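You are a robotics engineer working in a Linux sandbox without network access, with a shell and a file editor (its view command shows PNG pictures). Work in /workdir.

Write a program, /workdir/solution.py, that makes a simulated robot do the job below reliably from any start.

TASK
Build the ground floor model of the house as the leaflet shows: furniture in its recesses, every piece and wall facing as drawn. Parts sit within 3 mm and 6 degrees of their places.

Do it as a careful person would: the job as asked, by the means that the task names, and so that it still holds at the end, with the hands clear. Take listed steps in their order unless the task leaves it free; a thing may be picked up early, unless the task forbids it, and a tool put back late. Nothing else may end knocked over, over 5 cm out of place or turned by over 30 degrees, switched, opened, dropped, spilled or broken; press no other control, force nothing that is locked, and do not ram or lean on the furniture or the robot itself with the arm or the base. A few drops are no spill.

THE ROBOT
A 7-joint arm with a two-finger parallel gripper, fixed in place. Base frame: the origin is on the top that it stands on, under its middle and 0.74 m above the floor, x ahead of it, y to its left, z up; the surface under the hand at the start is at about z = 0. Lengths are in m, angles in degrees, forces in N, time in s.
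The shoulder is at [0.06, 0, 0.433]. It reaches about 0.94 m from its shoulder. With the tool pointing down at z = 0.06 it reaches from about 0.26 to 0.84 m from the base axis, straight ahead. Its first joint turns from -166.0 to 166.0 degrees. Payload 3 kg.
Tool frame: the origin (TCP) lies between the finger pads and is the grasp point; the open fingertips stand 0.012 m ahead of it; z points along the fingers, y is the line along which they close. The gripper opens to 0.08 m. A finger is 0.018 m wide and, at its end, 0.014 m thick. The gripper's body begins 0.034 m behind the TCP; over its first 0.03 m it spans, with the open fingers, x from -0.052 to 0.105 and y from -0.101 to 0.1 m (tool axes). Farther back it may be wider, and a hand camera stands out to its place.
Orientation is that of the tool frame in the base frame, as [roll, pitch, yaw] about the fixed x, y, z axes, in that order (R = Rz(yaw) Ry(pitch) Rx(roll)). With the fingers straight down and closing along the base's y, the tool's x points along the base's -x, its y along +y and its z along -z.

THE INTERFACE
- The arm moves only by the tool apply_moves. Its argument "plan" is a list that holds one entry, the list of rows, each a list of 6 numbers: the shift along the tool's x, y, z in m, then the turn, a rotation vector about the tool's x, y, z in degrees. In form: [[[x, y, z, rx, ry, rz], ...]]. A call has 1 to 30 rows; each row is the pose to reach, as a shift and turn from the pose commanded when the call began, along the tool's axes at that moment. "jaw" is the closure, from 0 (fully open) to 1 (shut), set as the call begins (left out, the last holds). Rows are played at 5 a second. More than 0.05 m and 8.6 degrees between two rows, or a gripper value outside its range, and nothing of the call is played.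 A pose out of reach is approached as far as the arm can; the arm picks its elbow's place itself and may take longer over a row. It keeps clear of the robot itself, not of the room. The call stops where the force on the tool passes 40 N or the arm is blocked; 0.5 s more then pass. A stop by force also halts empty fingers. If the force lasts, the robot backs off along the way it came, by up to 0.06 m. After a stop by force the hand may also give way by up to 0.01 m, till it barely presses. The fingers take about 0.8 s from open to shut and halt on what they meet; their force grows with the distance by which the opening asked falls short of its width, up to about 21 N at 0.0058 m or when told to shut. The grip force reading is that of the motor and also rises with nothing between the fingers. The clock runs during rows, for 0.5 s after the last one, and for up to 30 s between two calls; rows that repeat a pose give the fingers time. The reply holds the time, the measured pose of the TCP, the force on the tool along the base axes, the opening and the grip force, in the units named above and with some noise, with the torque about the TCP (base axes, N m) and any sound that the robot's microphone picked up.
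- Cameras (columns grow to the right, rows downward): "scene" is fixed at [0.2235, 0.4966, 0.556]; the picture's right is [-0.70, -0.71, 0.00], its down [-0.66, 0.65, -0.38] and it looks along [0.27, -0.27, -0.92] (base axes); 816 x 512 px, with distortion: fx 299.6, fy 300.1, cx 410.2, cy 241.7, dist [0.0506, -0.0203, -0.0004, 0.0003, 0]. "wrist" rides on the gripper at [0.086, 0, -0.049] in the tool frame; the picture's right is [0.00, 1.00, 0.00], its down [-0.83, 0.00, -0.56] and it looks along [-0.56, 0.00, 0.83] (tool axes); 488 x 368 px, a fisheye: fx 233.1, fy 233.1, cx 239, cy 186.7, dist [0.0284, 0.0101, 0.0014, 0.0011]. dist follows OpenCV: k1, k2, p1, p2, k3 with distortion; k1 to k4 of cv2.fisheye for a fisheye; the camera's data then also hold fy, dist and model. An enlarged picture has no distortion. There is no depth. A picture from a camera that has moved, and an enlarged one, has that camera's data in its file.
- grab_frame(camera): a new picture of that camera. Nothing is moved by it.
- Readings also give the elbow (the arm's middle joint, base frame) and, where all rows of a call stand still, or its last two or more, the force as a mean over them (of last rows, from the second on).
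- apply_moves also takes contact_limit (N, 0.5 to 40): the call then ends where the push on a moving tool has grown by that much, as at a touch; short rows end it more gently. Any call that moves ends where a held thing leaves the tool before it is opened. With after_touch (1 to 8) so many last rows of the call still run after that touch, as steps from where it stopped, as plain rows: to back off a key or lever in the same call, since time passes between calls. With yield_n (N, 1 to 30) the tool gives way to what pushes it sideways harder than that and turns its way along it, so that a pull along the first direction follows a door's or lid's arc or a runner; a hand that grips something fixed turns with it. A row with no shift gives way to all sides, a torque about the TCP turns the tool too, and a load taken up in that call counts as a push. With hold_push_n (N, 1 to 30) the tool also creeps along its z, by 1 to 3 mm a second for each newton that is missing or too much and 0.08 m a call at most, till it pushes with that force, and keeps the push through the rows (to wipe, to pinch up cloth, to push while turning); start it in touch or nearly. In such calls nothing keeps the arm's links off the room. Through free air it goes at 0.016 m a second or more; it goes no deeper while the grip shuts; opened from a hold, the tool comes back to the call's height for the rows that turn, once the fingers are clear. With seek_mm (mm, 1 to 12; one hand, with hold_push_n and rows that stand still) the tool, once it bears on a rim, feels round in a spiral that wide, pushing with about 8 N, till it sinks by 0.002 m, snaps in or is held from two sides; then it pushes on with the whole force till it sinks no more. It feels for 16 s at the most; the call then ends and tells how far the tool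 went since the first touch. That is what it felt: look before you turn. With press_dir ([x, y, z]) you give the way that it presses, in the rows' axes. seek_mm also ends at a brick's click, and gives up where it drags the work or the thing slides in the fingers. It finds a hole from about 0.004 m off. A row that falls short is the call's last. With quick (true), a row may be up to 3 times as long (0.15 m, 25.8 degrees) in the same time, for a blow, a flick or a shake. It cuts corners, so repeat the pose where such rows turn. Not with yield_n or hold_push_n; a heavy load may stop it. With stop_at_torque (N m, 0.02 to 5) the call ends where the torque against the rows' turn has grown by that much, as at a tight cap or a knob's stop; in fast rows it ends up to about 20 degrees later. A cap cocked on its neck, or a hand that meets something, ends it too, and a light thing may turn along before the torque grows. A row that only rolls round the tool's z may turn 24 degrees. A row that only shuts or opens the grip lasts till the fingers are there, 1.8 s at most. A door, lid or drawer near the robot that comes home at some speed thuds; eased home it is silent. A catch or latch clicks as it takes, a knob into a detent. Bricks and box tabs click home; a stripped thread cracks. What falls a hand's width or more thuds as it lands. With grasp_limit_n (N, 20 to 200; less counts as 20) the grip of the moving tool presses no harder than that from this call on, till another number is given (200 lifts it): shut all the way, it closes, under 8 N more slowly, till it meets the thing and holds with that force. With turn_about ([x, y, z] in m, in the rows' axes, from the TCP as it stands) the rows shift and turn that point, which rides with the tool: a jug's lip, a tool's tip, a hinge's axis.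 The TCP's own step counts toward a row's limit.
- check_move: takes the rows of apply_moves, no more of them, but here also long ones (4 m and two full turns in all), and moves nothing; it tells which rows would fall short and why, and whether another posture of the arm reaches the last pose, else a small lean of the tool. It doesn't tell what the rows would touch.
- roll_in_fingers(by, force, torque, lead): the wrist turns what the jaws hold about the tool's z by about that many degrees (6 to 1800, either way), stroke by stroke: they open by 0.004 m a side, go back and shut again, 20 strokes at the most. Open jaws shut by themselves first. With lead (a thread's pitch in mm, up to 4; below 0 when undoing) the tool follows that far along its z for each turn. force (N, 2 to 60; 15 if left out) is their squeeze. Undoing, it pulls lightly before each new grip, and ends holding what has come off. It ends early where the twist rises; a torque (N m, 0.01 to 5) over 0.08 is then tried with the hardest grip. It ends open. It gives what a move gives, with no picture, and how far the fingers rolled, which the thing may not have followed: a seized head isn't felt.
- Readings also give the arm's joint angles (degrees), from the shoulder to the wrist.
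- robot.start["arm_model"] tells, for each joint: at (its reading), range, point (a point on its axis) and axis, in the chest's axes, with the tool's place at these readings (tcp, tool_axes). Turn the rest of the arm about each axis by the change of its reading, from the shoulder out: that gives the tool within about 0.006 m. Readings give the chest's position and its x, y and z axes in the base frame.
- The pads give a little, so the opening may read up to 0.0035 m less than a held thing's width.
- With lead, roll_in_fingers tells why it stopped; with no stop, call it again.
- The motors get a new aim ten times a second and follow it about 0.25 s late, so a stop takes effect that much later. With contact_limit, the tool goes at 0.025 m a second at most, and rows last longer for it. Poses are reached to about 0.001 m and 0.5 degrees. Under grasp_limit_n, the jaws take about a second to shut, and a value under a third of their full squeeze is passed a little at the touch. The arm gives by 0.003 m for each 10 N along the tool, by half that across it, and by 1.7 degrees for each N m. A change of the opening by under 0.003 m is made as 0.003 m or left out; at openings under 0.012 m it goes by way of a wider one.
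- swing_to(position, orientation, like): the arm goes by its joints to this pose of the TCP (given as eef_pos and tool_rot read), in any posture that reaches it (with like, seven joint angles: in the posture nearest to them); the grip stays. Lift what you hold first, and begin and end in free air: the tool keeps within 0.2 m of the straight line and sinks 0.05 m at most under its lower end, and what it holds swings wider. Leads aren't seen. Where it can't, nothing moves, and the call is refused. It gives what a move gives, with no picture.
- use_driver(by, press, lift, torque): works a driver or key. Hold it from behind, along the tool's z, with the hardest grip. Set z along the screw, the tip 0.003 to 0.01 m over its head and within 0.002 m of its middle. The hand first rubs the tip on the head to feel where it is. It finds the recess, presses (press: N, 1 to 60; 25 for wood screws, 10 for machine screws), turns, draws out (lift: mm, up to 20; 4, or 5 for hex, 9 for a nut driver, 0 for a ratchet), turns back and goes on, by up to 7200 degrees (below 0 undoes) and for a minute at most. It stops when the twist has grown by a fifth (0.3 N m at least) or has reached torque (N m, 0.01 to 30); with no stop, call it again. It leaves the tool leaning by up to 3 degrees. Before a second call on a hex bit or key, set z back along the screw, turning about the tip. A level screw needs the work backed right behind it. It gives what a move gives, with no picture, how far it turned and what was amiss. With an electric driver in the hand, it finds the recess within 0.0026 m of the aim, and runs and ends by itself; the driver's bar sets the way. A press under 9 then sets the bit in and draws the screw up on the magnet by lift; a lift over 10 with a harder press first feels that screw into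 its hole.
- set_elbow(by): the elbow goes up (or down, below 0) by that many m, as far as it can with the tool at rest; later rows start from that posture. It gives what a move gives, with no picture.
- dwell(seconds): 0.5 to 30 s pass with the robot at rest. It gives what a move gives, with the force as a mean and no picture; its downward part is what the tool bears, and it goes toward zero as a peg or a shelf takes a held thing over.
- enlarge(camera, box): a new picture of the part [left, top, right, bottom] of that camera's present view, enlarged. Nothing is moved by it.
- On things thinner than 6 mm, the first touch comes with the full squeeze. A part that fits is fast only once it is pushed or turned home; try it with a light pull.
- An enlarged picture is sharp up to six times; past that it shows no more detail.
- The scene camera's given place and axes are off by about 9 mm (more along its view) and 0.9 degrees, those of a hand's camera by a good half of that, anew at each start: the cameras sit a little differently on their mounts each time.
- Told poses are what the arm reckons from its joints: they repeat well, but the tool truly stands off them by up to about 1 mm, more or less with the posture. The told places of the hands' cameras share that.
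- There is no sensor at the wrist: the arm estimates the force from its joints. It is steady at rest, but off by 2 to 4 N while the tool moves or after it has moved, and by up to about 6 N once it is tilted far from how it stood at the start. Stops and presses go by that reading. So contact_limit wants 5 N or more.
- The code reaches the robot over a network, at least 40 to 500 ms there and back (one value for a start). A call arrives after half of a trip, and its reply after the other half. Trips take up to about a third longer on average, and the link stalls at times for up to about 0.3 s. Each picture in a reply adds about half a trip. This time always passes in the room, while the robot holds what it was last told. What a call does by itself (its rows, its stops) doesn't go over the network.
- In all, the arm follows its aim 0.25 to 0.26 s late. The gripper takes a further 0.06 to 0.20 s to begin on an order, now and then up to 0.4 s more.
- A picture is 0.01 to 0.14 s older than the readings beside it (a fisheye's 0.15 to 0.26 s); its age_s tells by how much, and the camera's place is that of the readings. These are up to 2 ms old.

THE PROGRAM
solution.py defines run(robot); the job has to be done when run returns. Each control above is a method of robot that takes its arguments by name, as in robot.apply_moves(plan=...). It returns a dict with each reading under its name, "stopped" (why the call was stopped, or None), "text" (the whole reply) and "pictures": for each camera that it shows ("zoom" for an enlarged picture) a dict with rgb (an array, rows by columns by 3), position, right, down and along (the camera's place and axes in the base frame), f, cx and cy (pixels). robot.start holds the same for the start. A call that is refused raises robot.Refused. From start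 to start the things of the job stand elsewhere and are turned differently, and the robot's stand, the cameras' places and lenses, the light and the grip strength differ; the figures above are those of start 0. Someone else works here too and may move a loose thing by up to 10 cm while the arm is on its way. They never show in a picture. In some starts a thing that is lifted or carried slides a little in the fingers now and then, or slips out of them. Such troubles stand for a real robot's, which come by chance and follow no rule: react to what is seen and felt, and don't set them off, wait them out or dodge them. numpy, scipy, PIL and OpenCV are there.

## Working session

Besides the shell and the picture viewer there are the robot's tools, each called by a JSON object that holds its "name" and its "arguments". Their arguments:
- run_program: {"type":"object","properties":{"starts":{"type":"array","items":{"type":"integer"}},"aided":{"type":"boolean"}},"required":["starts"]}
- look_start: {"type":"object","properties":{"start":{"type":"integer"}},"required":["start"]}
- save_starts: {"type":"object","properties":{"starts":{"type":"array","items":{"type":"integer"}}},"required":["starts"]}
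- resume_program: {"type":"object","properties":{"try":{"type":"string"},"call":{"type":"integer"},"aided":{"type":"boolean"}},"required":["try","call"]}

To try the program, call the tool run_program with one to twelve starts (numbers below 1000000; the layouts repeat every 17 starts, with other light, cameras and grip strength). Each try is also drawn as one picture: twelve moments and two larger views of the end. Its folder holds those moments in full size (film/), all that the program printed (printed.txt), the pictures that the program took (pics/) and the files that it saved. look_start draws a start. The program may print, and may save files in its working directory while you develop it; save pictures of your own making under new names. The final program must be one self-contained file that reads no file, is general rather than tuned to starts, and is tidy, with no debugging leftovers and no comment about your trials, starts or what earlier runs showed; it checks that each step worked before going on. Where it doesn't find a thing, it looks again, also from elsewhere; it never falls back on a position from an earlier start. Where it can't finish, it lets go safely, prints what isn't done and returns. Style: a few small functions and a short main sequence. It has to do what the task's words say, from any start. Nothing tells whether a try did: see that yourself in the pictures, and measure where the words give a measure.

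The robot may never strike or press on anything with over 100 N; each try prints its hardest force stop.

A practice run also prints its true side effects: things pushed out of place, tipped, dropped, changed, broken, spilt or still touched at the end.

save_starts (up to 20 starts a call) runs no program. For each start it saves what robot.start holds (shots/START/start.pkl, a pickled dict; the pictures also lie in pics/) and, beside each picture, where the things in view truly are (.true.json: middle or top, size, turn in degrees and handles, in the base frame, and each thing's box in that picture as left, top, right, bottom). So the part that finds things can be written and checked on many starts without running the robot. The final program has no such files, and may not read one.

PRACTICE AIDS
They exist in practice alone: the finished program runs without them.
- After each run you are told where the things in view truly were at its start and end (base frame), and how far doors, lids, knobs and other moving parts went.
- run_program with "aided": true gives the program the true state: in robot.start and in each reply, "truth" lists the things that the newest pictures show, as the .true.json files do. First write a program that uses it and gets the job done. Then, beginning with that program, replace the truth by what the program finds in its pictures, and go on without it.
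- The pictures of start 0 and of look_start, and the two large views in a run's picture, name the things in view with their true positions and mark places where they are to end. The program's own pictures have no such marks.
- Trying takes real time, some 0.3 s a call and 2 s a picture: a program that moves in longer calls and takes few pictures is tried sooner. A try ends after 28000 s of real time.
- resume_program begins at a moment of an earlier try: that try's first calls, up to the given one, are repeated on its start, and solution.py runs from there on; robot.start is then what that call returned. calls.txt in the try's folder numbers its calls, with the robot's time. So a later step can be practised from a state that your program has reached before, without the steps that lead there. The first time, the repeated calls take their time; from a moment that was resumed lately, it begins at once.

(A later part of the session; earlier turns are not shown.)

View /workdir/pics/a.png

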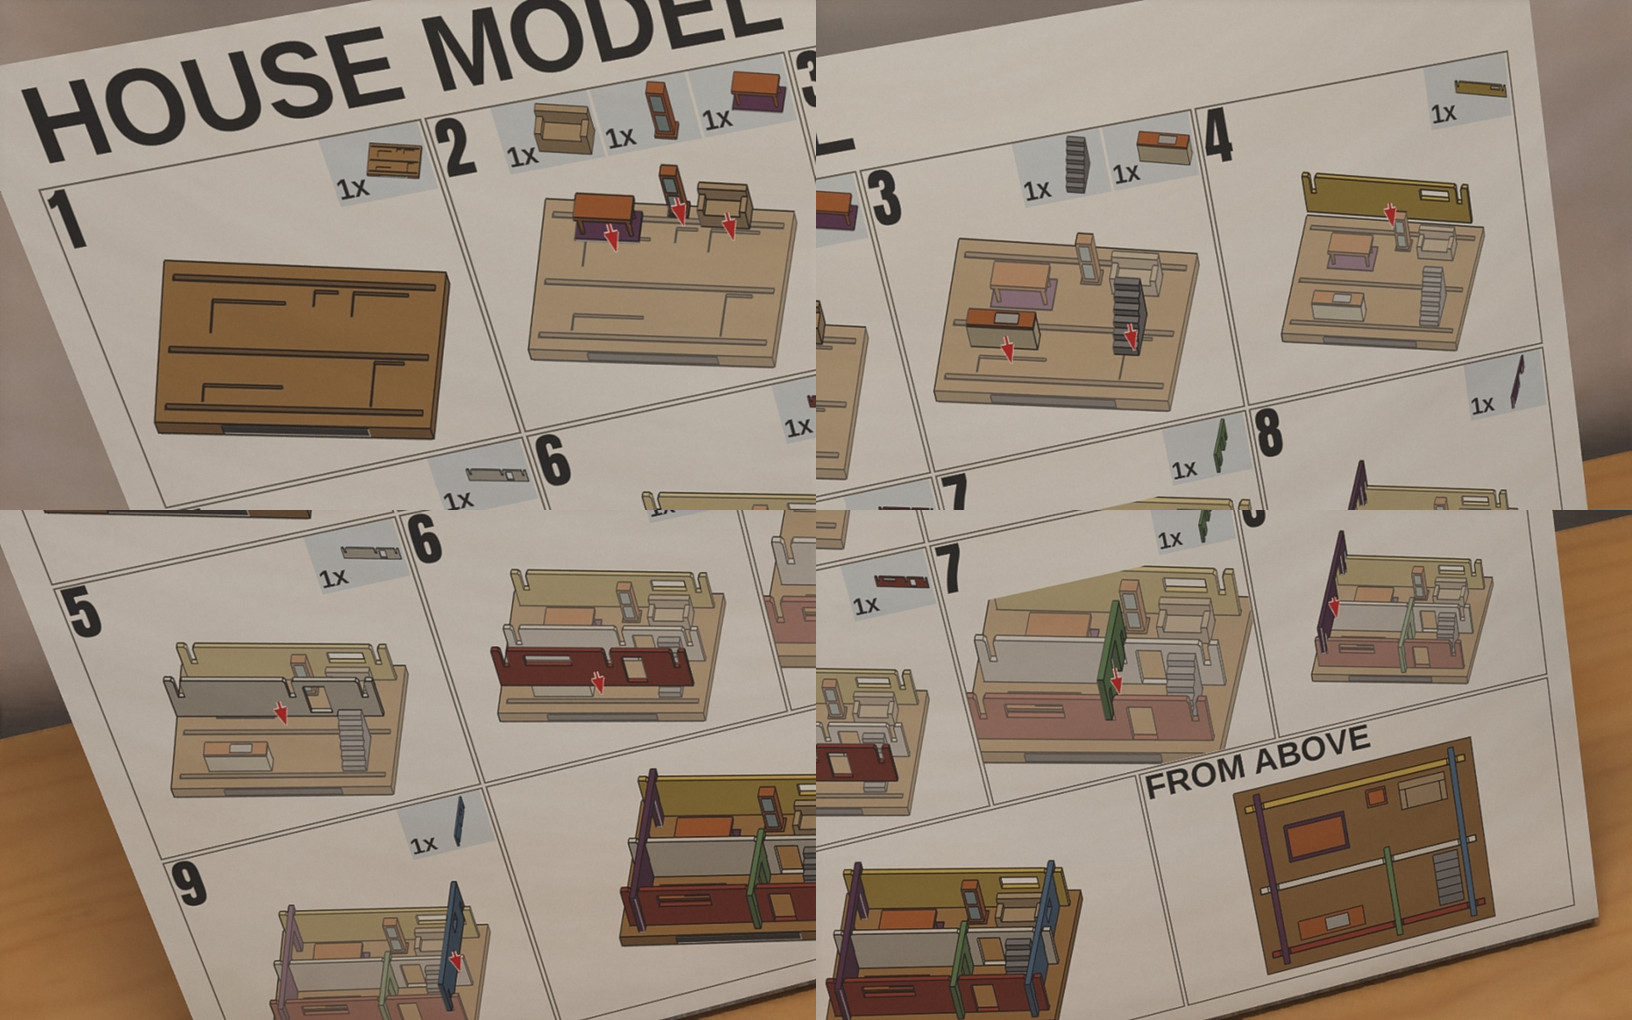

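```bash
cd /workdir; python3 -c "
import pickle
for s in range(17):
    d=pickle.load(open(f'shots/{s}/start.pkl','rb'))
    a=d['arm_model']; print(s,a['point'][0],d['chest position'],d['chest axes'][0],a['at'], d['pictures']['wrist']['cx'],d['pictures']['wrist']['cy'],d['pictures']['wrist']['dist'],d['pictures']['scene']['dist'])
"
mkdir -p dev; cat > dev/lib0.py <<'EOF'
import numpy as np, cv2, pickle, os, sys, time
from scipy.spatial.transform import Rotation as Rot

def pose(r):
    return np.array(r['eef_pos']), Rot.from_euler('xyz', r['tool_rot'], degrees=True).as_matrix()
CAM_P=np.array([0.086,0,-0.049])
a=np.radians(34.15)
CAM_R=np.array([[0,1,0],[-np.cos(a),0,-np.sin(a)],[-np.sin(a),0,np.cos(a)]]).T
class Arm:
    def __init__(s,robot):
        s.r=robot; s.last=robot.start; s.p,s.R=pose(robot.start); s.shots=[]
    def move(s,p,R,**kw):
        p=np.array(p,float)
        while True:
            d=s.R.T@(p-s.p); w=np.degrees(Rot.from_matrix(s.R.T@R).as_rotvec())
            n=max(1,int(np.ceil(max(np.linalg.norm(d)/0.04,np.linalg.norm(w)/8))))
            m=min(n,30)
            rows=[list(map(float,np.r_[d,w]*(i+1)/n)) for i in range(m)]
            s.last=s.r.apply_moves(plan=[rows],**kw)
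            s.p=s.p+s.R@(d*m/n); s.R=s.R@Rot.from_rotvec(np.radians(w)*m/n).as_matrix()
            pm,Rm=pose(s.last)
            if s.last['stopped'] or np.linalg.norm(pm-s.p)>0.004:
                print('STOP',s.last['text']); s.p,s.R=pm,Rm; return False
            if m==n: return True
    def swing(s,p,R):
        try:
            s.last=s.r.swing_to(position=list(map(float,p)),orientation=list(map(float,Rot.from_matrix(R).as_euler('xyz',degrees=True))))
        except s.r.Refused as e:
            print('refused',e); return False
        s.p,s.R=pose(s.last); return True
    def cam_pose(s,target,az,el,dist,off=0):
        # camera looks at target heading az (deg), el degrees below the horizontal; tool is 34 deg steeper
        az,el=np.radians([az,el])
        z=np.array([np.cos(az)*np.cos(el),np.sin(az)*np.cos(el),-np.sin(el)])
        x=np.array([-np.sin(az),np.cos(az),0]); y=np.cross(z,x)
        Rc=np.c_[x,y,z]; R=Rc@CAM_R.T
        return np.array(target)-dist*z-R@CAM_P,R
    def zoom(s,target,half,tag='',cam='wrist'):
        Rc=s.R@CAM_R; pc=s.p+s.R@CAM_P
        v=Rc.T@(np.array(target)-pc); th=np.arctan2(np.hypot(v[0],v[1]),v[2]); 
        u=np.array([239,186.7])+233.1*th*(1+.0284*th*th)*v[:2]/max(1e-9,np.hypot(v[0],v[1]))
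        h=233*half/np.linalg.norm(v)
        box=[int(max(0,u[0]-h)),int(max(0,u[1]-h)),int(min(488,u[0]+h)),int(min(368,u[1]+h))]
        r=s.r.enlarge(camera='wrist',box=box)
        pic=r['pictures']['zoom']; pic['tag']=tag; pic['tool']=pose(s.last); pic['truth']=r.get('truth'); pic['q']=s.last['joint angles']
        s.shots.append(pic); print(len(s.shots)-1,tag,box,pic['f'],pic['rgb'].shape)
        return pic
    def save(s): pickle.dump(s.shots,open('shots.pkl','wb'))
EOF
cat dev/lib0.py > solution.py; cat >> solution.py <<'EOF'
def run(robot):
    A=Arm(robot)
    T={t['name']:t for t in robot.start['truth']}
    # leaflet, start 15: faces -x
    L=np.array(T['leaflet']['centre'])
    p,R=A.cam_pose(L,0,30,0.30)
    A.move(A.p+[-0.15,0.1,0.05],A.R)
    A.move(p,R); A.move(p,R)
    print(A.last['text'])
    robot.grab_frame(camera='wrist')
    for dz in (0.06,-0.02,-0.095):
        for dy in (0.15,0.05,-0.05,-0.15):
            A.zoom(L+[dz*0.42-0.02,dy,dz],0.055,'leaf')
    A.save()
EOF
```

```text
0 [0.06, 0.0, 0.0] [0.0, -0.0, 0.433] [1.0, 0.0, 0.0] [24.51, -0.81, 0.23, 148.75, 0.0, 32.05, 24.76] 239.0 186.7 [0.0284 0.0101 0.0014 0.0011] [ 0.0506 -0.0203 -0.0004  0.0003  0.    ]
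1 [0.06, 0.0, 0.0] [-0.0, 0.0, 0.433] [1.0, 0.0004, 0.0] [38.61, 3.9, 0.0, 146.87, 0.01, 29.21, 38.56] 239.0 186.7 [0.0284 0.0101 0.0014 0.0011] [ 0.0506 -0.0203 -0.0004  0.0003  0.    ]
2 [0.06, 0.0, 0.0] [-0.0, 0.0001, 0.4331] [1.0, 0.0004, 0.0] [22.6, -19.32, 1.07, 157.39, 0.52, 42.01, 23.29] 239.0 186.7 [0.0284 0.0101 0.0014 0.0011] [ 0.0506 -0.0203 -0.0004  0.0003  0.    ]
3 [0.06, 0.0, 0.0] [-0.0002, -0.0, 0.4331] [1.0, 0.0004, 0.0] [27.5, 4.58, 0.1, 135.32, 0.0, 40.11, 27.56] 239.0 186.7 [0.0284 0.0101 0.0014 0.0011] [ 0.0506 -0.0203 -0.0004  0.0003  0.    ]
4 [0.06, 0.0, 0.0] [-0.0001, -0.0, 0.4331] [1.0, 0.0004, 0.0] [34.51, -0.46, 1.11, 133.76, 0.01, 46.66, 35.62] 239.0 186.7 [0.0284 0.0101 0.0014 0.0011] [ 0.0506 -0.0203 -0.0004  0.0003  0.    ]
5 [0.06, 0.0, 0.0] [-0.0001, -0.0, 0.433] [1.0, 0.0, 0.0] [42.57, -20.16, 2.86, 158.33, 1.42, 41.8, 44.16] 239.0 186.7 [0.0284 0.0101 0.0014 0.0011] [ 0.0506 -0.0203 -0.0004  0.0003  0.    ]
6 [0.06, 0.0, 0.0] [0.0001, 0.0001, 0.4329] [1.0, 0.0004, 0.0] [77.24, 8.13, 0.37, 137.92, -0.01, 33.97, 77.55] 239.0 186.7 [0.0284 0.0101 0.0014 0.0011] [ 0.0506 -0.0203 -0.0004  0.0003  0.    ]
7 [0.06, 0.0, 0.0] [0.0001, 0.0001, 0.4331] [1.0, 0.0004, 0.0] [77.84, -11.04, 2.64, 147.48, 0.76, 43.62, 79.87] 239.0 186.7 [0.0284 0.0101 0.0014 0.0011] [ 0.0506 -0.0203 -0.0004  0.0003  0.    ]
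8 [0.06, 0.0, 0.0] [-0.0001, -0.0, 0.433] [1.0, 0.0, 0.0] [10.86, -6.6, 2.69, 150.41, 0.52, 36.16, 13.12] 239.0 186.7 [0.0284 0.0101 0.0014 0.0011] [ 0.0506 -0.0203 -0.0004  0.0003  0.    ]
9 [0.06, 0.0, 0.0] [0.0001, 0.0002, 0.4331] [1.0, 0.0004, 0.0] [41.35, -9.44, 2.56, 158.6, 0.82, 30.83, 43.11] 239.0 186.7 [0.0284 0.0101 0.0014 0.0011] [ 0.0506 -0.0203 -0.0004  0.0003  0.    ]
10 [0.06, 0.0, 0.0] [-0.0, 0.0001, 0.4329] [1.0, 0.0004, 0.0] [43.34, 1.39, 0.43, 148.91, -0.02, 29.72, 43.7] 239.0 186.7 [0.0284 0.0101 0.0014 0.0011] [ 0.0506 -0.0203 -0.0004  0.0003  0.    ]
11 [0.06, 0.0, 0.0] [0.0001, -0.0001, 0.433] [1.0, 0.0004, 0.0] [44.57, -2.24, 1.23, 148.23, 0.03, 33.97, 45.72] 239.0 186.7 [0.0284 0.0101 0.0014 0.0011] [ 0.0506 -0.0203 -0.0004  0.0003  0.    ]
12 [0.06, 0.0, 0.0] [-0.0, 0.0001, 0.4332] [1.0, 0.0004, 0.0] [38.81, 1.21, 0.18, 132.42, -0.03, 46.36, 38.81] 239.0 186.7 [0.0284 0.0101 0.0014 0.0011] [ 0.0506 -0.0203 -0.0004  0.0003  0.    ]
13 [0.06, 0.0, 0.0] [0.0, -0.0001, 0.4331] [1.0, 0.0004, 0.0] [0.65, -6.38, -1.01, 140.72, 0.04, 45.22, -0.58] 239.0 186.7 [0.0284 0.0101 0.0014 0.0011] [ 0.0506 -0.0203 -0.0004  0.0003  0.    ]
14 [0.06, 0.0, 0.0] [0.0, -0.0001, 0.433] [1.0, 0.0004, 0.0] [4.63, -15.09, -16.4, 155.27, -6.6, 39.39, -6.16] 239.0 186.7 [0.0284 0.0101 0.0014 0.0011] [ 0.0506 -0.0203 -0.0004  0.0003  0.    ]
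15 [0.06, 0.0, 0.0] [-0.0, 0.0001, 0.433] [1.0, 0.0, 0.0] [18.41, -3.69, 2.24, 143.88, 0.21, 39.8, 20.48] 239.0 186.7 [0.0284 0.0101 0.0014 0.0011] [ 0.0506 -0.0203 -0.0004  0.0003  0.    ]
16 [0.06, 0.0, 0.0] [0.0001, 0.0002, 0.4331] [1.0, 0.0, 0.0] [43.35, -3.57, 2.88, 151.85, 0.34, 31.73, 45.95] 239.0 186.7 [0.0284 0.0101 0.0014 0.0011] [ 0.0506 -0.0203 -0.0004  0.0003  0.    ]
```

{"name": "run_program", "arguments": {"starts": [15], "aided": true}}

```text
start 15: the program ran to its end; ended at 6 s after 16 calls; force stops 0; side effects: none; picture: runs/004_start15/film.png
truly, at the start (base frame, m): model base middle [0.287, 0.401, 0.009], turned -176.0 degrees; front door wall middle [0.274, 0.71, 0.04], turned -61.0 degrees; spine wall middle [0.318, 0.734, 0.04], turned -61.0 degrees; lounge wall middle [0.362, 0.758, 0.04], turned -61.0 degrees; kitchen wall middle [0.3, 0.145, 0.036], turned -90.0 degrees; patio door wall middle [0.35, 0.145, 0.036], turned -90.0 degrees; gable wall middle [0.4, 0.145, 0.036], turned -90.0 degrees; model table middle [0.175, 0.724, 0.023], turned -61.0 degrees; model kitchen middle [0.264, 0.588, 0.025], turned -174.0 degrees; model cabinet middle [0.259, 0.292, 0.02], turned -3.0 degrees; model sofa middle [0.21, 0.169, 0.025], turned -138.0 degrees; model staircase middle [0.267, 0.015, 0.032], turned 162.0 degrees; parts board middle [0.295, 0.145, 0.009], turned -90.0 degrees; leaflet middle [0.572, 0.465, 0.133], turned -90.0 degrees
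truly, at the end (base frame, m): model base middle [0.287, 0.401, 0.009], turned -176.0 degrees; front door wall middle [0.274, 0.71, 0.04], turned -61.0 degrees; spine wall middle [0.318, 0.734, 0.04], turned -61.0 degrees; lounge wall middle [0.362, 0.758, 0.04], turned -61.0 degrees; kitchen wall middle [0.3, 0.145, 0.036], turned -90.0 degrees; patio door wall middle [0.35, 0.145, 0.036], turned -90.0 degrees; gable wall middle [0.4, 0.145, 0.036], turned -90.0 degrees; model table middle [0.175, 0.724, 0.023], turned -61.0 degrees; model kitchen middle [0.264, 0.588, 0.025], turned -174.0 degrees; model cabinet middle [0.259, 0.292, 0.02], turned -3.0 degrees; model sofa middle [0.21, 0.169, 0.025], turned -138.0 degrees; model staircase middle [0.267, 0.015, 0.032], turned 162.0 degrees; leaflet middle [0.572, 0.465, 0.133], turned -90.0 degrees; parts board middle [0.27, 0.708, 0.009], turned -61.0 degrees; parts board middle [0.295, 0.145, 0.009], turned -90.0 degrees
time: 4.3
eef_pos: [0.4112, 0.4653, 0.2761]
tool_rot: [-180.0, 25.9, 179.8]
force: [-1.9, -0.7, -0.2]
mean force: [-1.79, -0.71, -0.19]
ft_torque: [-0.08, -0.09, -0.03]
grip_width: 0.08
finger_force: 0.0
joint angles: [29.9, 16.7, 25.8, 126.2, -54.4, 35.1, 98.7]
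elbow: [0.182, 0.1119, 0.7139]
joints allow a turn about the tool's z of: [20.0, -310.0]
chest position: [-0.0, 0.0001, 0.433]
chest axes: [[1.0, 0.0, 0.0], [0.0, 1.0, 0.0], [0.0, 0.0, 1.0]]
0 leaf [314, 188, 395, 269] 1018.2 (488, 488, 3)
1 leaf [235, 186, 325, 277] 1140.6 (488, 488, 3)
2 leaf [152, 186, 242, 277] 1139.2 (488, 488, 3)
3 leaf [82, 188, 163, 269] 1012.5 (488, 488, 3)
4 leaf [312, 123, 391, 202] 1092.7 (488, 488, 3)
5 leaf [235, 117, 323, 205] 1208.8 (488, 488, 3)
6 leaf [154, 117, 242, 205] 1205.6 (488, 488, 3)
7 leaf [86, 123, 165, 202] 1088.8 (488, 488, 3)
8 leaf [308, 70, 381, 143] 1096.7 (488, 488, 3)
9 leaf [236, 62, 316, 142] 1177.5 (488, 488, 3)
10 leaf [161, 62, 241, 142] 1176.0 (488, 488, 3)
11 leaf [96, 70, 169, 143] 1091.4 (488, 488, 3)
```

```bash
cd /workdir; cat > dev/mont.py <<'EOF'
import pickle,sys,cv2,numpy as np
def mont(ims,cols,out,size=None):
    if size: ims=[cv2.resize(i,(size,int(size*i.shape[0]/i.shape[1])),interpolation=cv2.INTER_AREA if size<i.shape[1] else cv2.INTER_CUBIC) for i in ims]
    h=max(i.shape[0] for i in ims); w=max(i.shape[1] for i in ims)
    rows=(len(ims)+cols-1)//cols
    M=np.zeros((rows*h,cols*w,3),np.uint8)
    for k,i in enumerate(ims): M[k//cols*h:k//cols*h+i.shape[0],k%cols*w:k%cols*w+i.shape[1]]=i
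    cv2.imwrite(out,M[...,::-1])
if __name__=='__main__':
    S=pickle.load(open(sys.argv[1],'rb')); idx=eval(sys.argv[2]); cols=int(sys.argv[3]); size=int(sys.argv[4]) if len(sys.argv)>4 else None
    ims=[]
    for i in idx:
        im=np.ascontiguousarray(S[i]['rgb'][::-1,::-1]); cv2.putText(im,str(i),(5,20),0,0.6,(0,255,255),2); ims.append(im)
    mont(ims,cols,'/workdir/pics/a.png',size)
EOF
python3 dev/mont.py runs/004_start15/shots.pkl "[1,2,6,7,8,9,10,11,3]" 3
```

```text
(no output)
```

View /workdir/pics/a.png

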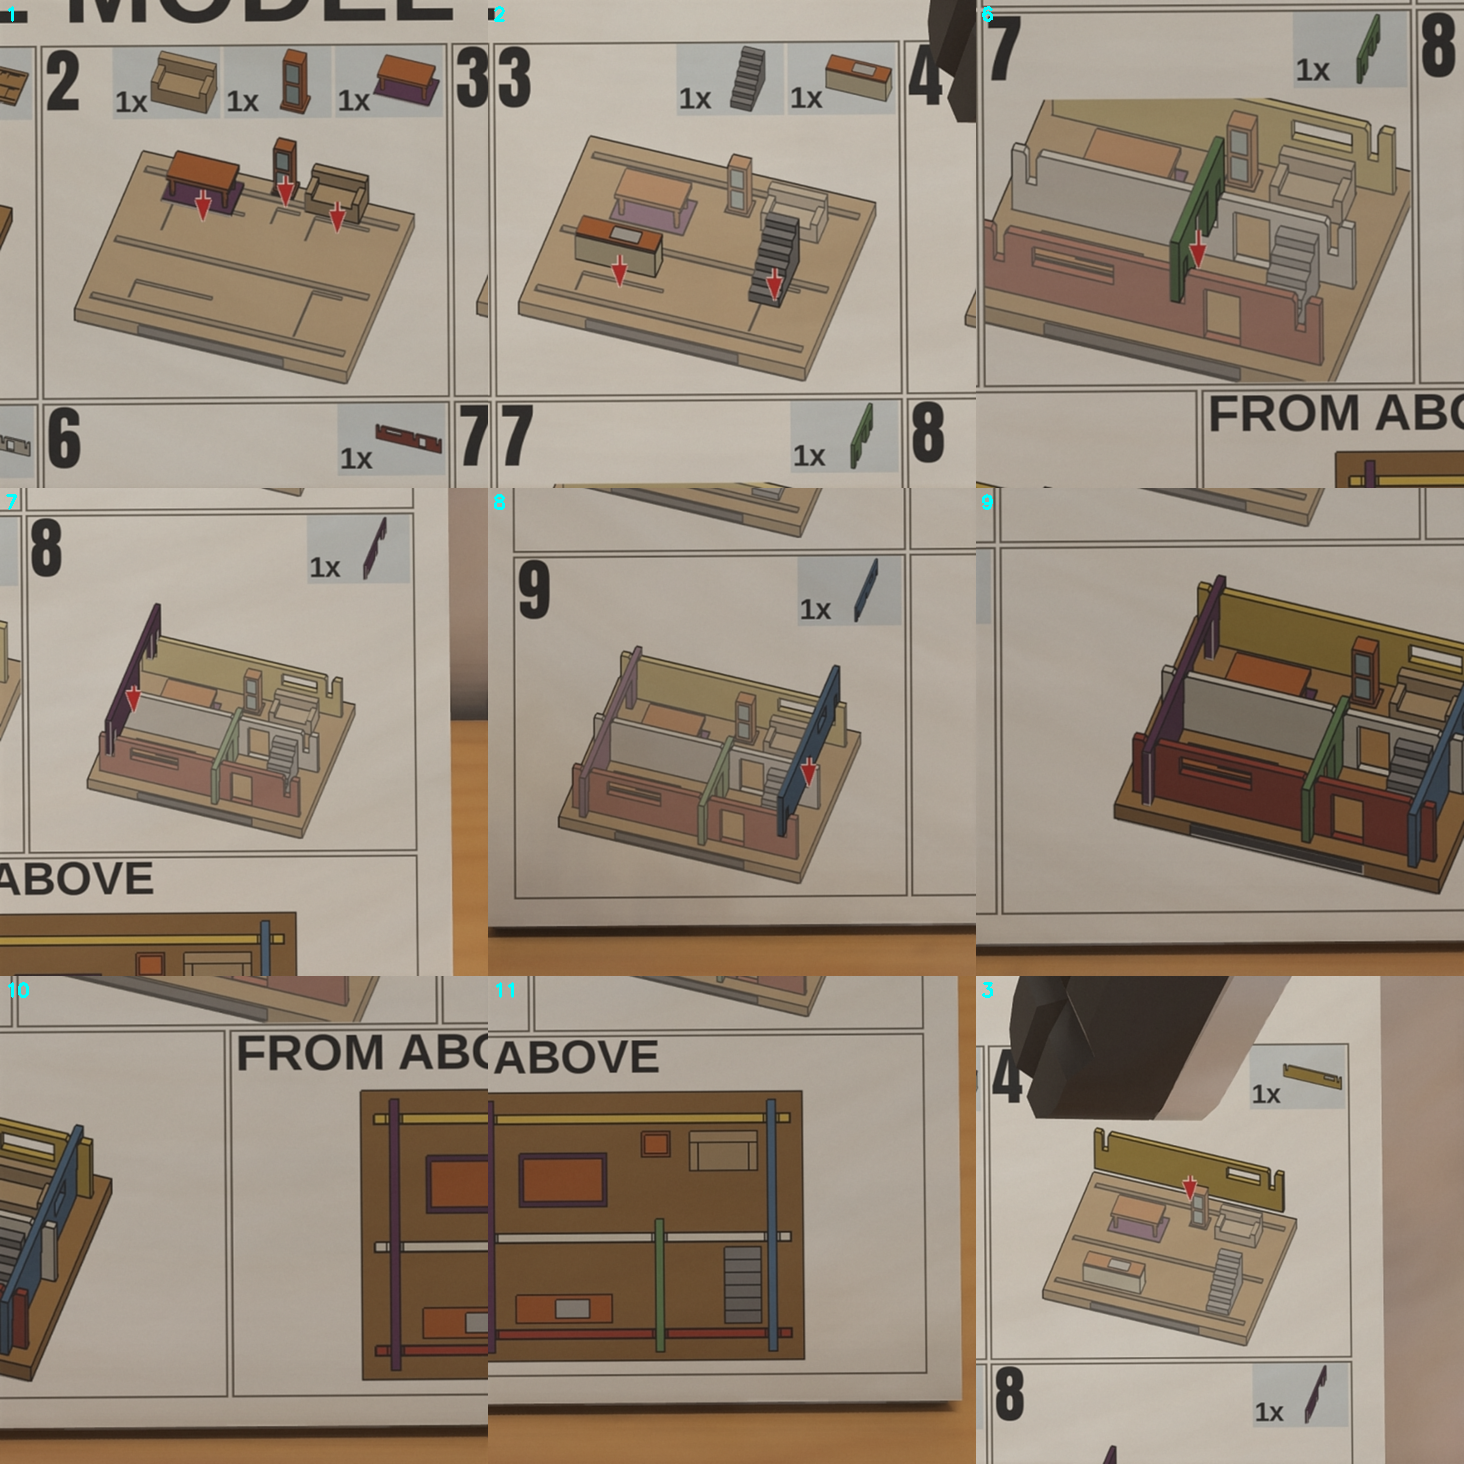

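```bash
cd /workdir; cat dev/lib0.py > solution.py; cat >> solution.py <<'EOF'
def goto(A,p,R):
    up=lambda q: np.r_[q[:2],max(q[2],0.30)]
    A.move(up(A.p),A.R)
    if not A.swing(up(p),R): return False
    if not A.move(p,R): return False
    A.r.dwell(seconds=0.5); A.last=A.r.dwell(seconds=0.5)
    return True
def run(robot):
    A=Arm(robot)
    T={t['name']:t for t in robot.start['truth']}
    C=lambda n: np.array(T[n]['centre'])
    for az,el in ((0,85),(90,60),(0,55),(180,70)):
        p,R=A.cam_pose(C('model base'),az,el,0.30)
        if goto(A,p,R):
            A.zoom(C('model base'),0.16,'base')
            if el==85:
                for dx in (-.06,.06):
                    for dy in (-.05,.05): A.zoom(C('model base')+[dx,dy,0],0.07,'baseq')
    for n,azs in (('model sofa',(-30,60,150)),('model cabinet',(-40,50,140)),('model kitchen',(80,170,-130)),('model staircase',(0,70)),('model table',(150,-130))):
        for az in azs:
            p,R=A.cam_pose(C(n),az,50,0.24)
            if goto(A,p,R): A.zoom(C(n),0.045,n)
    for n in ('kitchen wall','front door wall'):
      for az,el in ((90,35),(90,55),(-90,60)):
        if n[0]=='f' and el==35: continue
        c=C(n)+[0,0.05,0]
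        p,R=A.cam_pose(c,az,el,0.30 if az>0 else 0.25)
        if az<0 and n[0]=='k': continue
        if goto(A,p,R):
            A.zoom(c,0.14,n)
            for dx in (-.06,.06): A.zoom(c+[dx,0,0],0.07,n)
    A.save()
EOF
```

```text
(no output)
```

{"name": "run_program", "arguments": {"starts": [9], "aided": true}}

```text
start 9: the program ran to its end; ended at 215 s after 131 calls; force stops 0; side effects: none; picture: runs/005_start9/film.png
truly, at the start (base frame, m): model base middle [0.424, 0.24, 0.009], turned 3.0 degrees; front door wall middle [0.124, 0.318, 0.04], turned 3.0 degrees; spine wall middle [0.121, 0.368, 0.04], turned 3.0 degrees; lounge wall middle [0.118, 0.418, 0.04], turned 3.0 degrees; kitchen wall middle [0.705, 0.3, 0.036], turned 0.0 degrees; patio door wall middle [0.705, 0.35, 0.036], turned 0.0 degrees; gable wall middle [0.705, 0.4, 0.036], turned 0.0 degrees; model table middle [0.222, 0.255, 0.023], turned 27.0 degrees; model kitchen middle [0.249, 0.09, 0.017], turned -28.0 degrees; model cabinet middle [0.707, 0.141, 0.029], turned -164.0 degrees; model sofa middle [0.588, 0.086, 0.017], turned 133.0 degrees; model staircase middle [0.818, 0.247, 0.034], turned 69.0 degrees; parts board middle [0.124, 0.313, 0.009], turned 3.0 degrees; leaflet middle [0.466, 0.575, 0.133], turned 2.0 degrees; parts board middle [0.705, 0.295, 0.009], turned 0.0 degrees
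truly, at the end (base frame, m): model base middle [0.424, 0.24, 0.009], turned 3.0 degrees; front door wall middle [0.124, 0.318, 0.04], turned 3.0 degrees; spine wall middle [0.121, 0.368, 0.04], turned 3.0 degrees; lounge wall middle [0.118, 0.418, 0.04], turned 3.0 degrees; kitchen wall middle [0.705, 0.3, 0.036], turned 0.0 degrees; patio door wall middle [0.705, 0.35, 0.036], turned 0.0 degrees; gable wall middle [0.705, 0.4, 0.036], turned 0.0 degrees; model table middle [0.222, 0.255, 0.023], turned 27.0 degrees; model kitchen middle [0.249, 0.09, 0.017], turned -28.0 degrees; model cabinet middle [0.707, 0.141, 0.029], turned -164.0 degrees; model sofa middle [0.588, 0.086, 0.017], turned 133.0 degrees; model staircase middle [0.818, 0.247, 0.034], turned 69.0 degrees; parts board middle [0.124, 0.313, 0.009], turned 3.0 degrees; leaflet middle [0.466, 0.575, 0.133], turned 2.0 degrees
0 base [114, 62, 363, 310] 376.7 (488, 488, 3)
1 baseq [146, 86, 253, 193] 954.1 (488, 488, 3)
2 baseq [224, 86, 331, 193] 955.1 (488, 488, 3)
3 baseq [149, 179, 253, 283] 990.5 (488, 488, 3)
4 baseq [224, 179, 328, 283] 991.6 (488, 488, 3)
5 base [114, 62, 363, 310] 376.7 (488, 488, 3)
6 base [114, 62, 363, 310] 376.7 (488, 488, 3)
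7 base [114, 62, 363, 310] 376.7 (488, 488, 3)
8 model sofa [195, 143, 282, 230] 1280.2 (488, 488, 3)
9 model sofa [195, 143, 282, 230] 1280.2 (488, 488, 3)
10 model sofa [195, 143, 282, 230] 1280.2 (488, 488, 3)
11 model cabinet [195, 143, 282, 230] 1280.2 (488, 488, 3)
12 model cabinet [195, 143, 282, 230] 1280.2 (488, 488, 3)
13 model cabinet [195, 143, 282, 230] 1280.2 (488, 488, 3)
refused it found no way there; nothing moved
STOP time: 115.2
eef_pos: [0.3111, 0.079, 0.2057]
tool_rot: [-179.8, 6.0, -9.9]
force: [0.1, -0.3, -1.0]
ft_torque: [-0.1, -0.04, -0.05]
grip_width: 0.08
finger_force: 0.1
joint angles: [68.3, -28.5, -70.5, 173.6, -50.3, 33.8, -122.0]
elbow: [0.0851, -0.146, 0.7239]
out of reach, approached as far as the arm can: row 3 (row 3: the arm would meet the robot's body; short by 0.01 m and 0.0 degrees)
joints allow a turn about the tool's z of: [240.0, 0.0]
chest position: [0.0001, 0.0002, 0.4331]
chest axes: [[1.0, 0.0, 0.0], [0.0, 1.0, 0.0], [0.0, 0.0, 1.0]]
14 model kitchen [195, 143, 282, 230] 1280.2 (488, 488, 3)
15 model staircase [195, 143, 282, 230] 1280.2 (488, 488, 3)
16 model staircase [195, 143, 282, 230] 1280.2 (488, 488, 3)
17 model table [195, 143, 282, 230] 1280.2 (488, 488, 3)
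18 model table [195, 143, 282, 230] 1280.2 (488, 488, 3)
19 kitchen wall [130, 77, 347, 295] 451.9 (488, 488, 3)
20 kitchen wall [231, 133, 338, 240] 987.2 (488, 488, 3)
21 kitchen wall [139, 133, 246, 240] 986.2 (488, 488, 3)
22 kitchen wall [130, 77, 347, 295] 451.9 (488, 488, 3)
23 kitchen wall [231, 133, 338, 240] 987.2 (488, 488, 3)
24 kitchen wall [139, 133, 246, 240] 986.2 (488, 488, 3)
25 front door wall [130, 77, 347, 295] 451.9 (488, 488, 3)
26 front door wall [231, 133, 338, 240] 987.2 (488, 488, 3)
27 front door wall [139, 133, 246, 240] 986.2 (488, 488, 3)
28 front door wall [108, 56, 369, 317] 351.8 (488, 488, 3)
29 front door wall [120, 123, 247, 250] 804.1 (488, 488, 3)
30 front door wall [230, 123, 357, 250] 805.5 (488, 488, 3)
```

```bash
cd /workdir; python3 dev/mont.py runs/005_start9/shots.pkl "[0,5,6,8,9,10,11,12,13,14,15,16,17,18,7,19]" 4 400
```

```text
(no output)
```

View /workdir/pics/a.png

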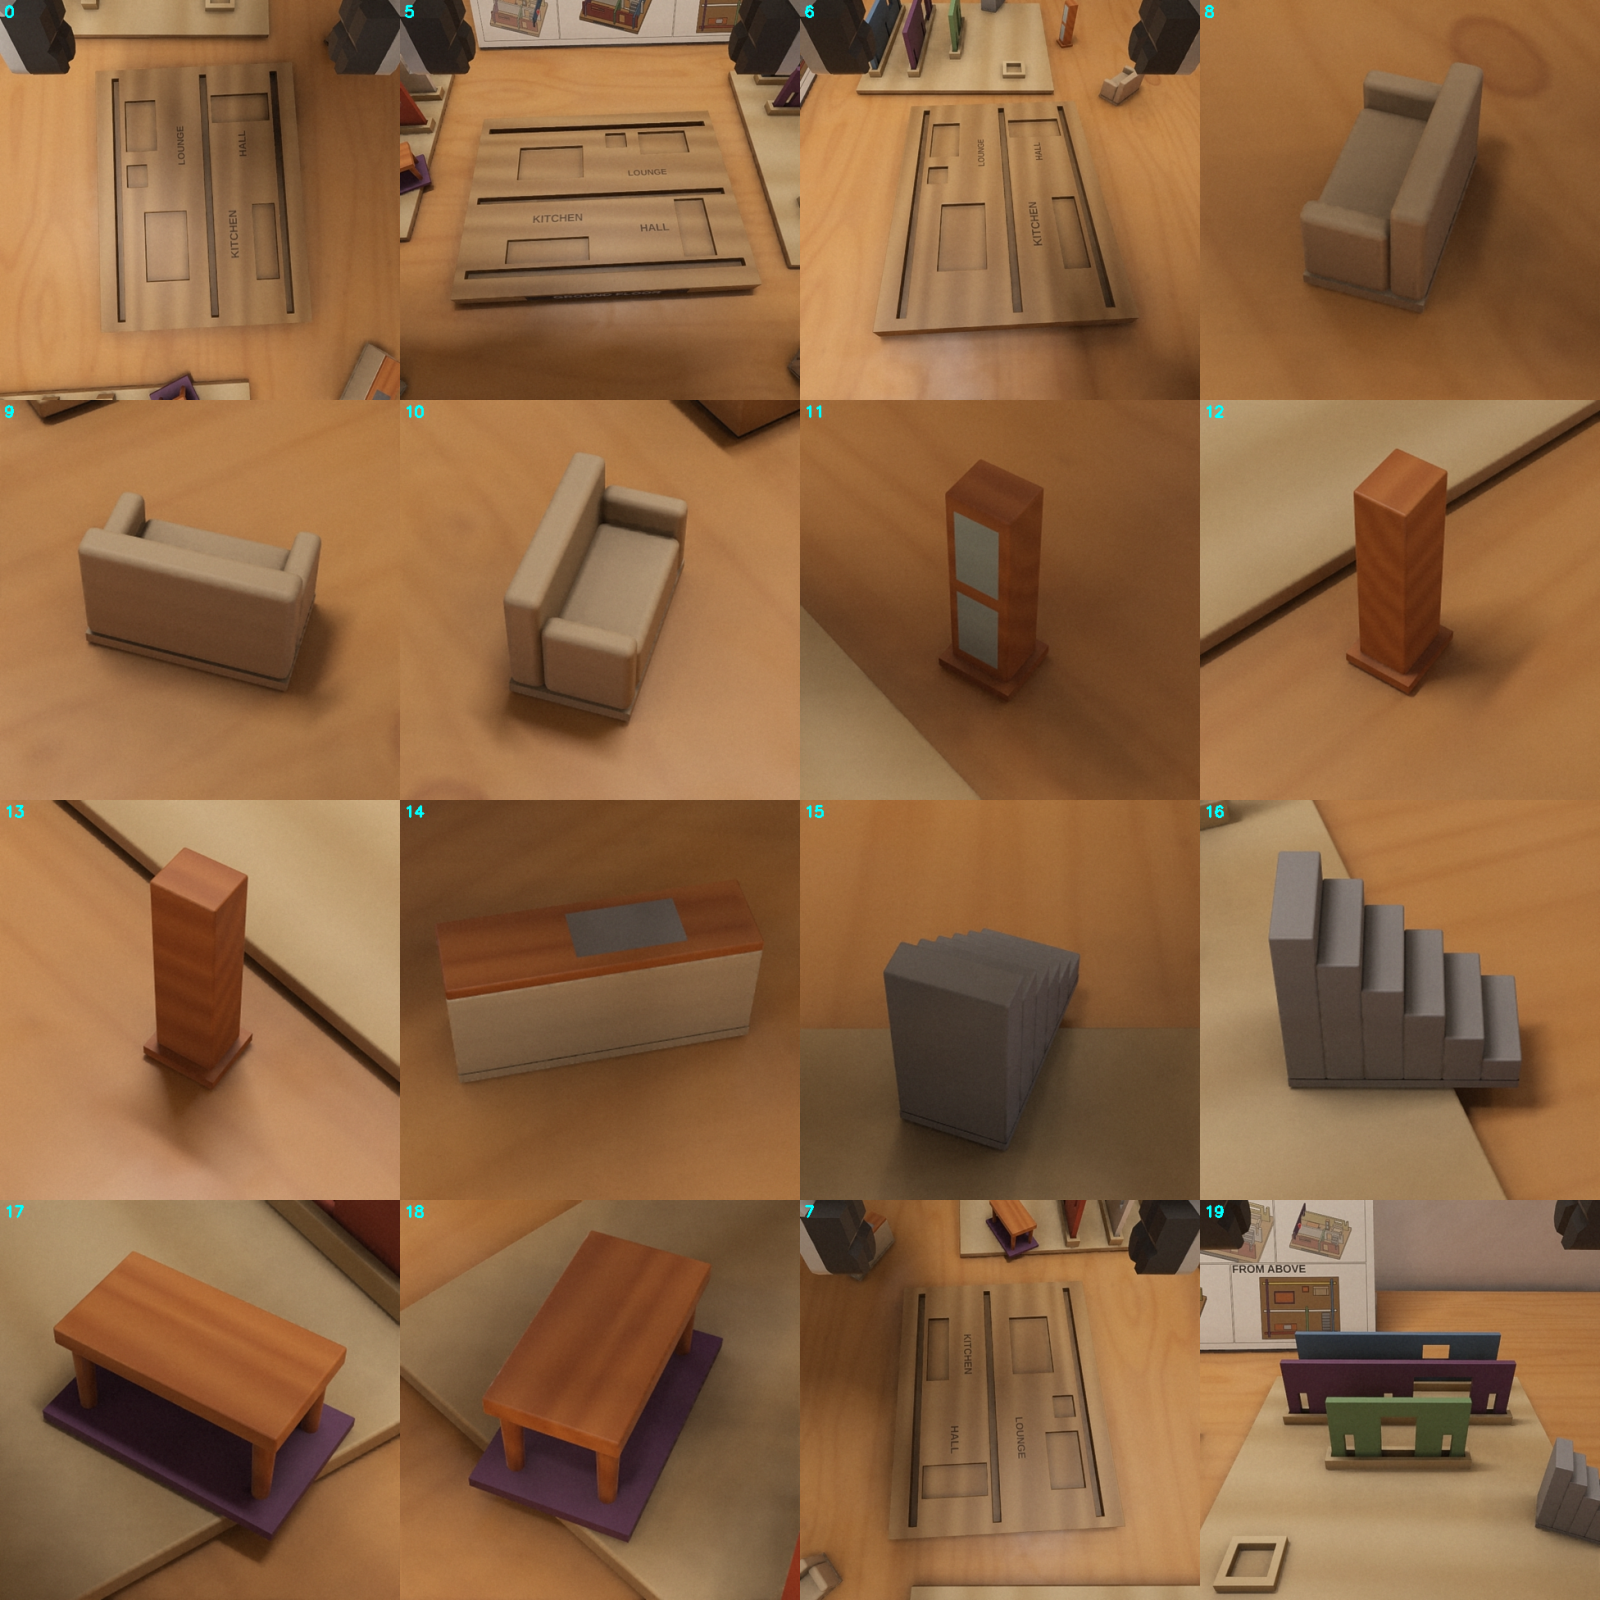

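```bash
cd /workdir; python3 dev/mont.py runs/005_start9/shots.pkl "[20,21,22,25,26,27,28,29,30]" 3
```

```text
(no output)
```

View /workdir/pics/a.png

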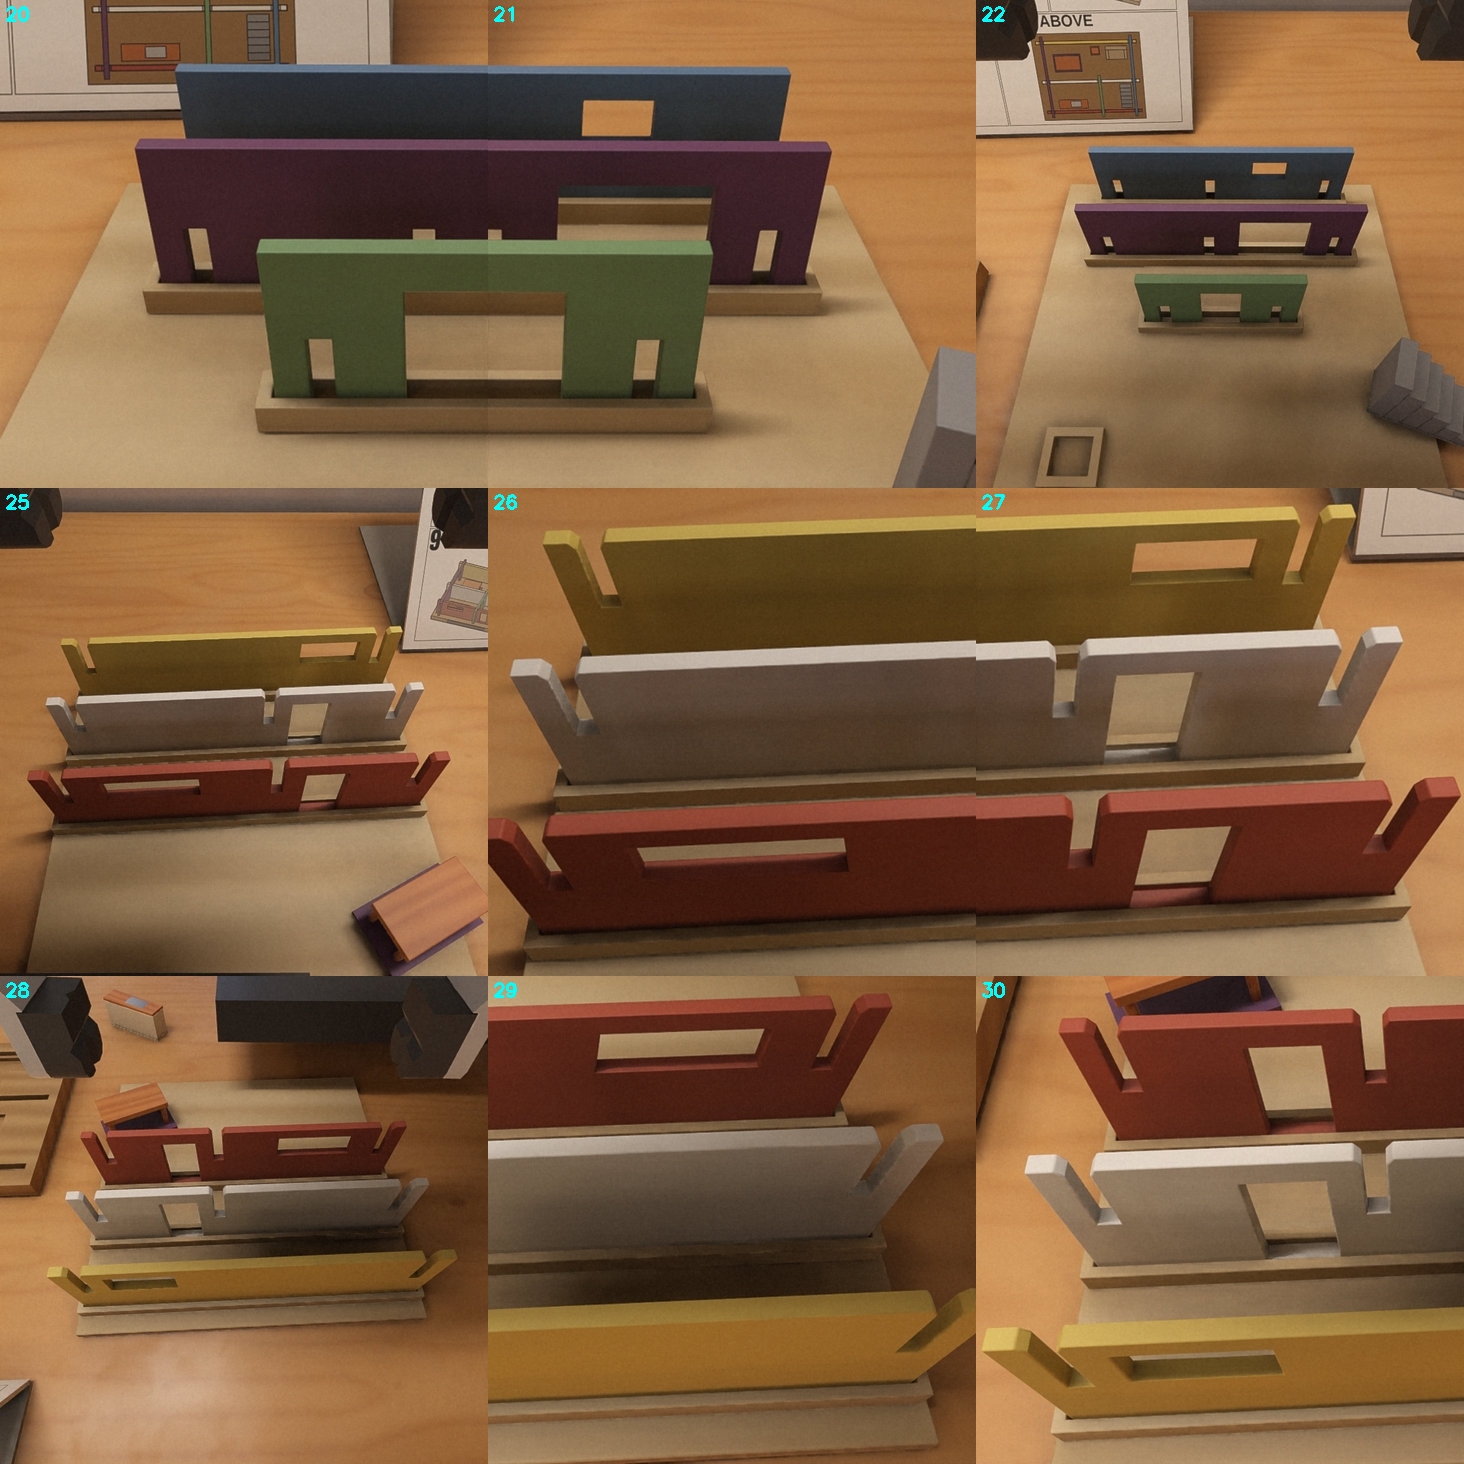

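```bash
cd /workdir; python3 -c "import torch" ; python3 -c "import numba"; python3 -c "import matplotlib"; which gcc cc
cat > dev/core0.py <<'EOF'
import numpy as np, cv2
from scipy.spatial.transform import Rotation as Rot

def frame(p=(0,0,0), turn=(0,0,0)):
    T=np.eye(4); T[:3,:3]=Rot.from_rotvec(turn,degrees=True).as_matrix(); T[:3,3]=p; return T
def apply(T,X): return X@T[:3,:3].T+T[:3,3]
inv=np.linalg.inv
def cam_of(pic):
    C=np.eye(4); C[:3,:3]=Rot.from_matrix(np.c_[pic['right'],pic['down'],pic['along']]).as_matrix(); C[:3,3]=pic['position']; return C
def rectify(pic,C,T,u,v,o,w,h,s=5):
    "plane o+a*u+b*v (mm, in body frame T); a in +-w, b in +-h; s px/mm"
    a,b=np.meshgrid(np.arange(-w*s,w*s+1)/s,np.arange(h*s,-h*s-1,-1)/s)
    X=(np.array(o)+a[...,None]*u+b[...,None]*np.array(v))/1000
    Y=apply(inv(C)@T,X)
    im=cv2.remap(pic['rgb'],(Y[...,0]/Y[...,2]*pic['f']+pic['cx']).astype('f4'),(Y[...,1]/Y[...,2]*pic['f']+pic['cy']).astype('f4'),cv2.INTER_CUBIC)
    return im
def grid(im,w,h,s,step=10):
    im=im.copy(); o=im.copy()
    for a in range(-(w//step)*step,w+1,step):
        cv2.line(o,((a+w)*s,0),((a+w)*s,im.shape[0]),(0,255,255),1); cv2.putText(im,str(a),((a+w)*s+1,10),0,0.35,(255,255,255),1)
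    for b in range(-(h//step)*step,h+1,step):
        cv2.line(o,(0,(h-b)*s),(im.shape[1],(h-b)*s),(0,255,255),1); cv2.putText(im,str(b),(0,(h-b)*s-1),0,0.35,(255,255,255),1)
    return cv2.addWeighted(im,.75,o,.25,0)
EOF
cat > dev/t1.py <<'EOF'
import sys; sys.path.insert(0,'/workdir/dev')
from core0 import *; import pickle
S=pickle.load(open('/workdir/runs/005_start9/shots.pkl','rb'))
T=frame((0.424,0.24,0),(0,0,3))
for i in (0,5,6,7,8,12,19,25):
    p,R=S[i]['tool']; Tt=np.eye(4); Tt[:3,:3]=R; Tt[:3,3]=p
    H=inv(Tt)@cam_of(S[i]); print(H[:3,3].round(4),Rot.from_matrix(H[:3,:3]).as_rotvec(degrees=True).round(2), S[i]['cx'],S[i]['cy'],S[i]['f'])
im=rectify(S[0],cam_of(S[0]),T,(1,0,0),(0,1,0),(0,0,18),135,105,5)
cv2.imwrite('/workdir/pics/a.png',grid(im,135,105,5)[...,::-1])
EOF
python3 dev/t1.py
```

```text
[ 0.0861 -0.0002 -0.0494] [-26.84 -26.83  87.01] 245.0 245.5 376.7
[ 0.0866  0.0002 -0.0494] [-26.87 -26.85  87.06] 245.0 245.5 376.7
[ 0.0858 -0.0003 -0.0492] [-26.85 -26.75  87.09] 245.0 245.5 376.7
[ 0.0863  0.0006 -0.049 ] [-26.76 -26.9   87.07] 245.0 245.5 376.7
[ 0.0859 -0.0003 -0.0493] [-26.84 -26.72  87.09] 246.9 244.8 1280.2
[ 0.0861 -0.0003 -0.0491] [-26.85 -26.75  87.08] 246.9 244.8 1280.2
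[ 0.0862  0.0003 -0.0492] [-26.87 -26.85  87.03] 245.1 245.5 451.9
[ 0.0864 -0.0001 -0.0496] [-26.81 -26.83  87.  ] 245.1 245.5 451.9Traceback (most recent call last):
  File "<string>", line 1, in <module>
    import torch
ModuleNotFoundError: No module named 'torch'
Traceback (most recent call last):
  File "<string>", line 1, in <module>
    import numba
ModuleNotFoundError: No module named 'numba'
Traceback (most recent call last):
  File "<string>", line 1, in <module>
    import matplotlib
ModuleNotFoundError: No module named 'matplotlib'
which: no gcc in (/usr/local/sbin:/usr/local/bin:/usr/sbin:/usr/bin:/sbin:/bin)
which: no cc in (/usr/local/sbin:/usr/local/bin:/usr/sbin:/usr/bin:/sbin:/bin)
```

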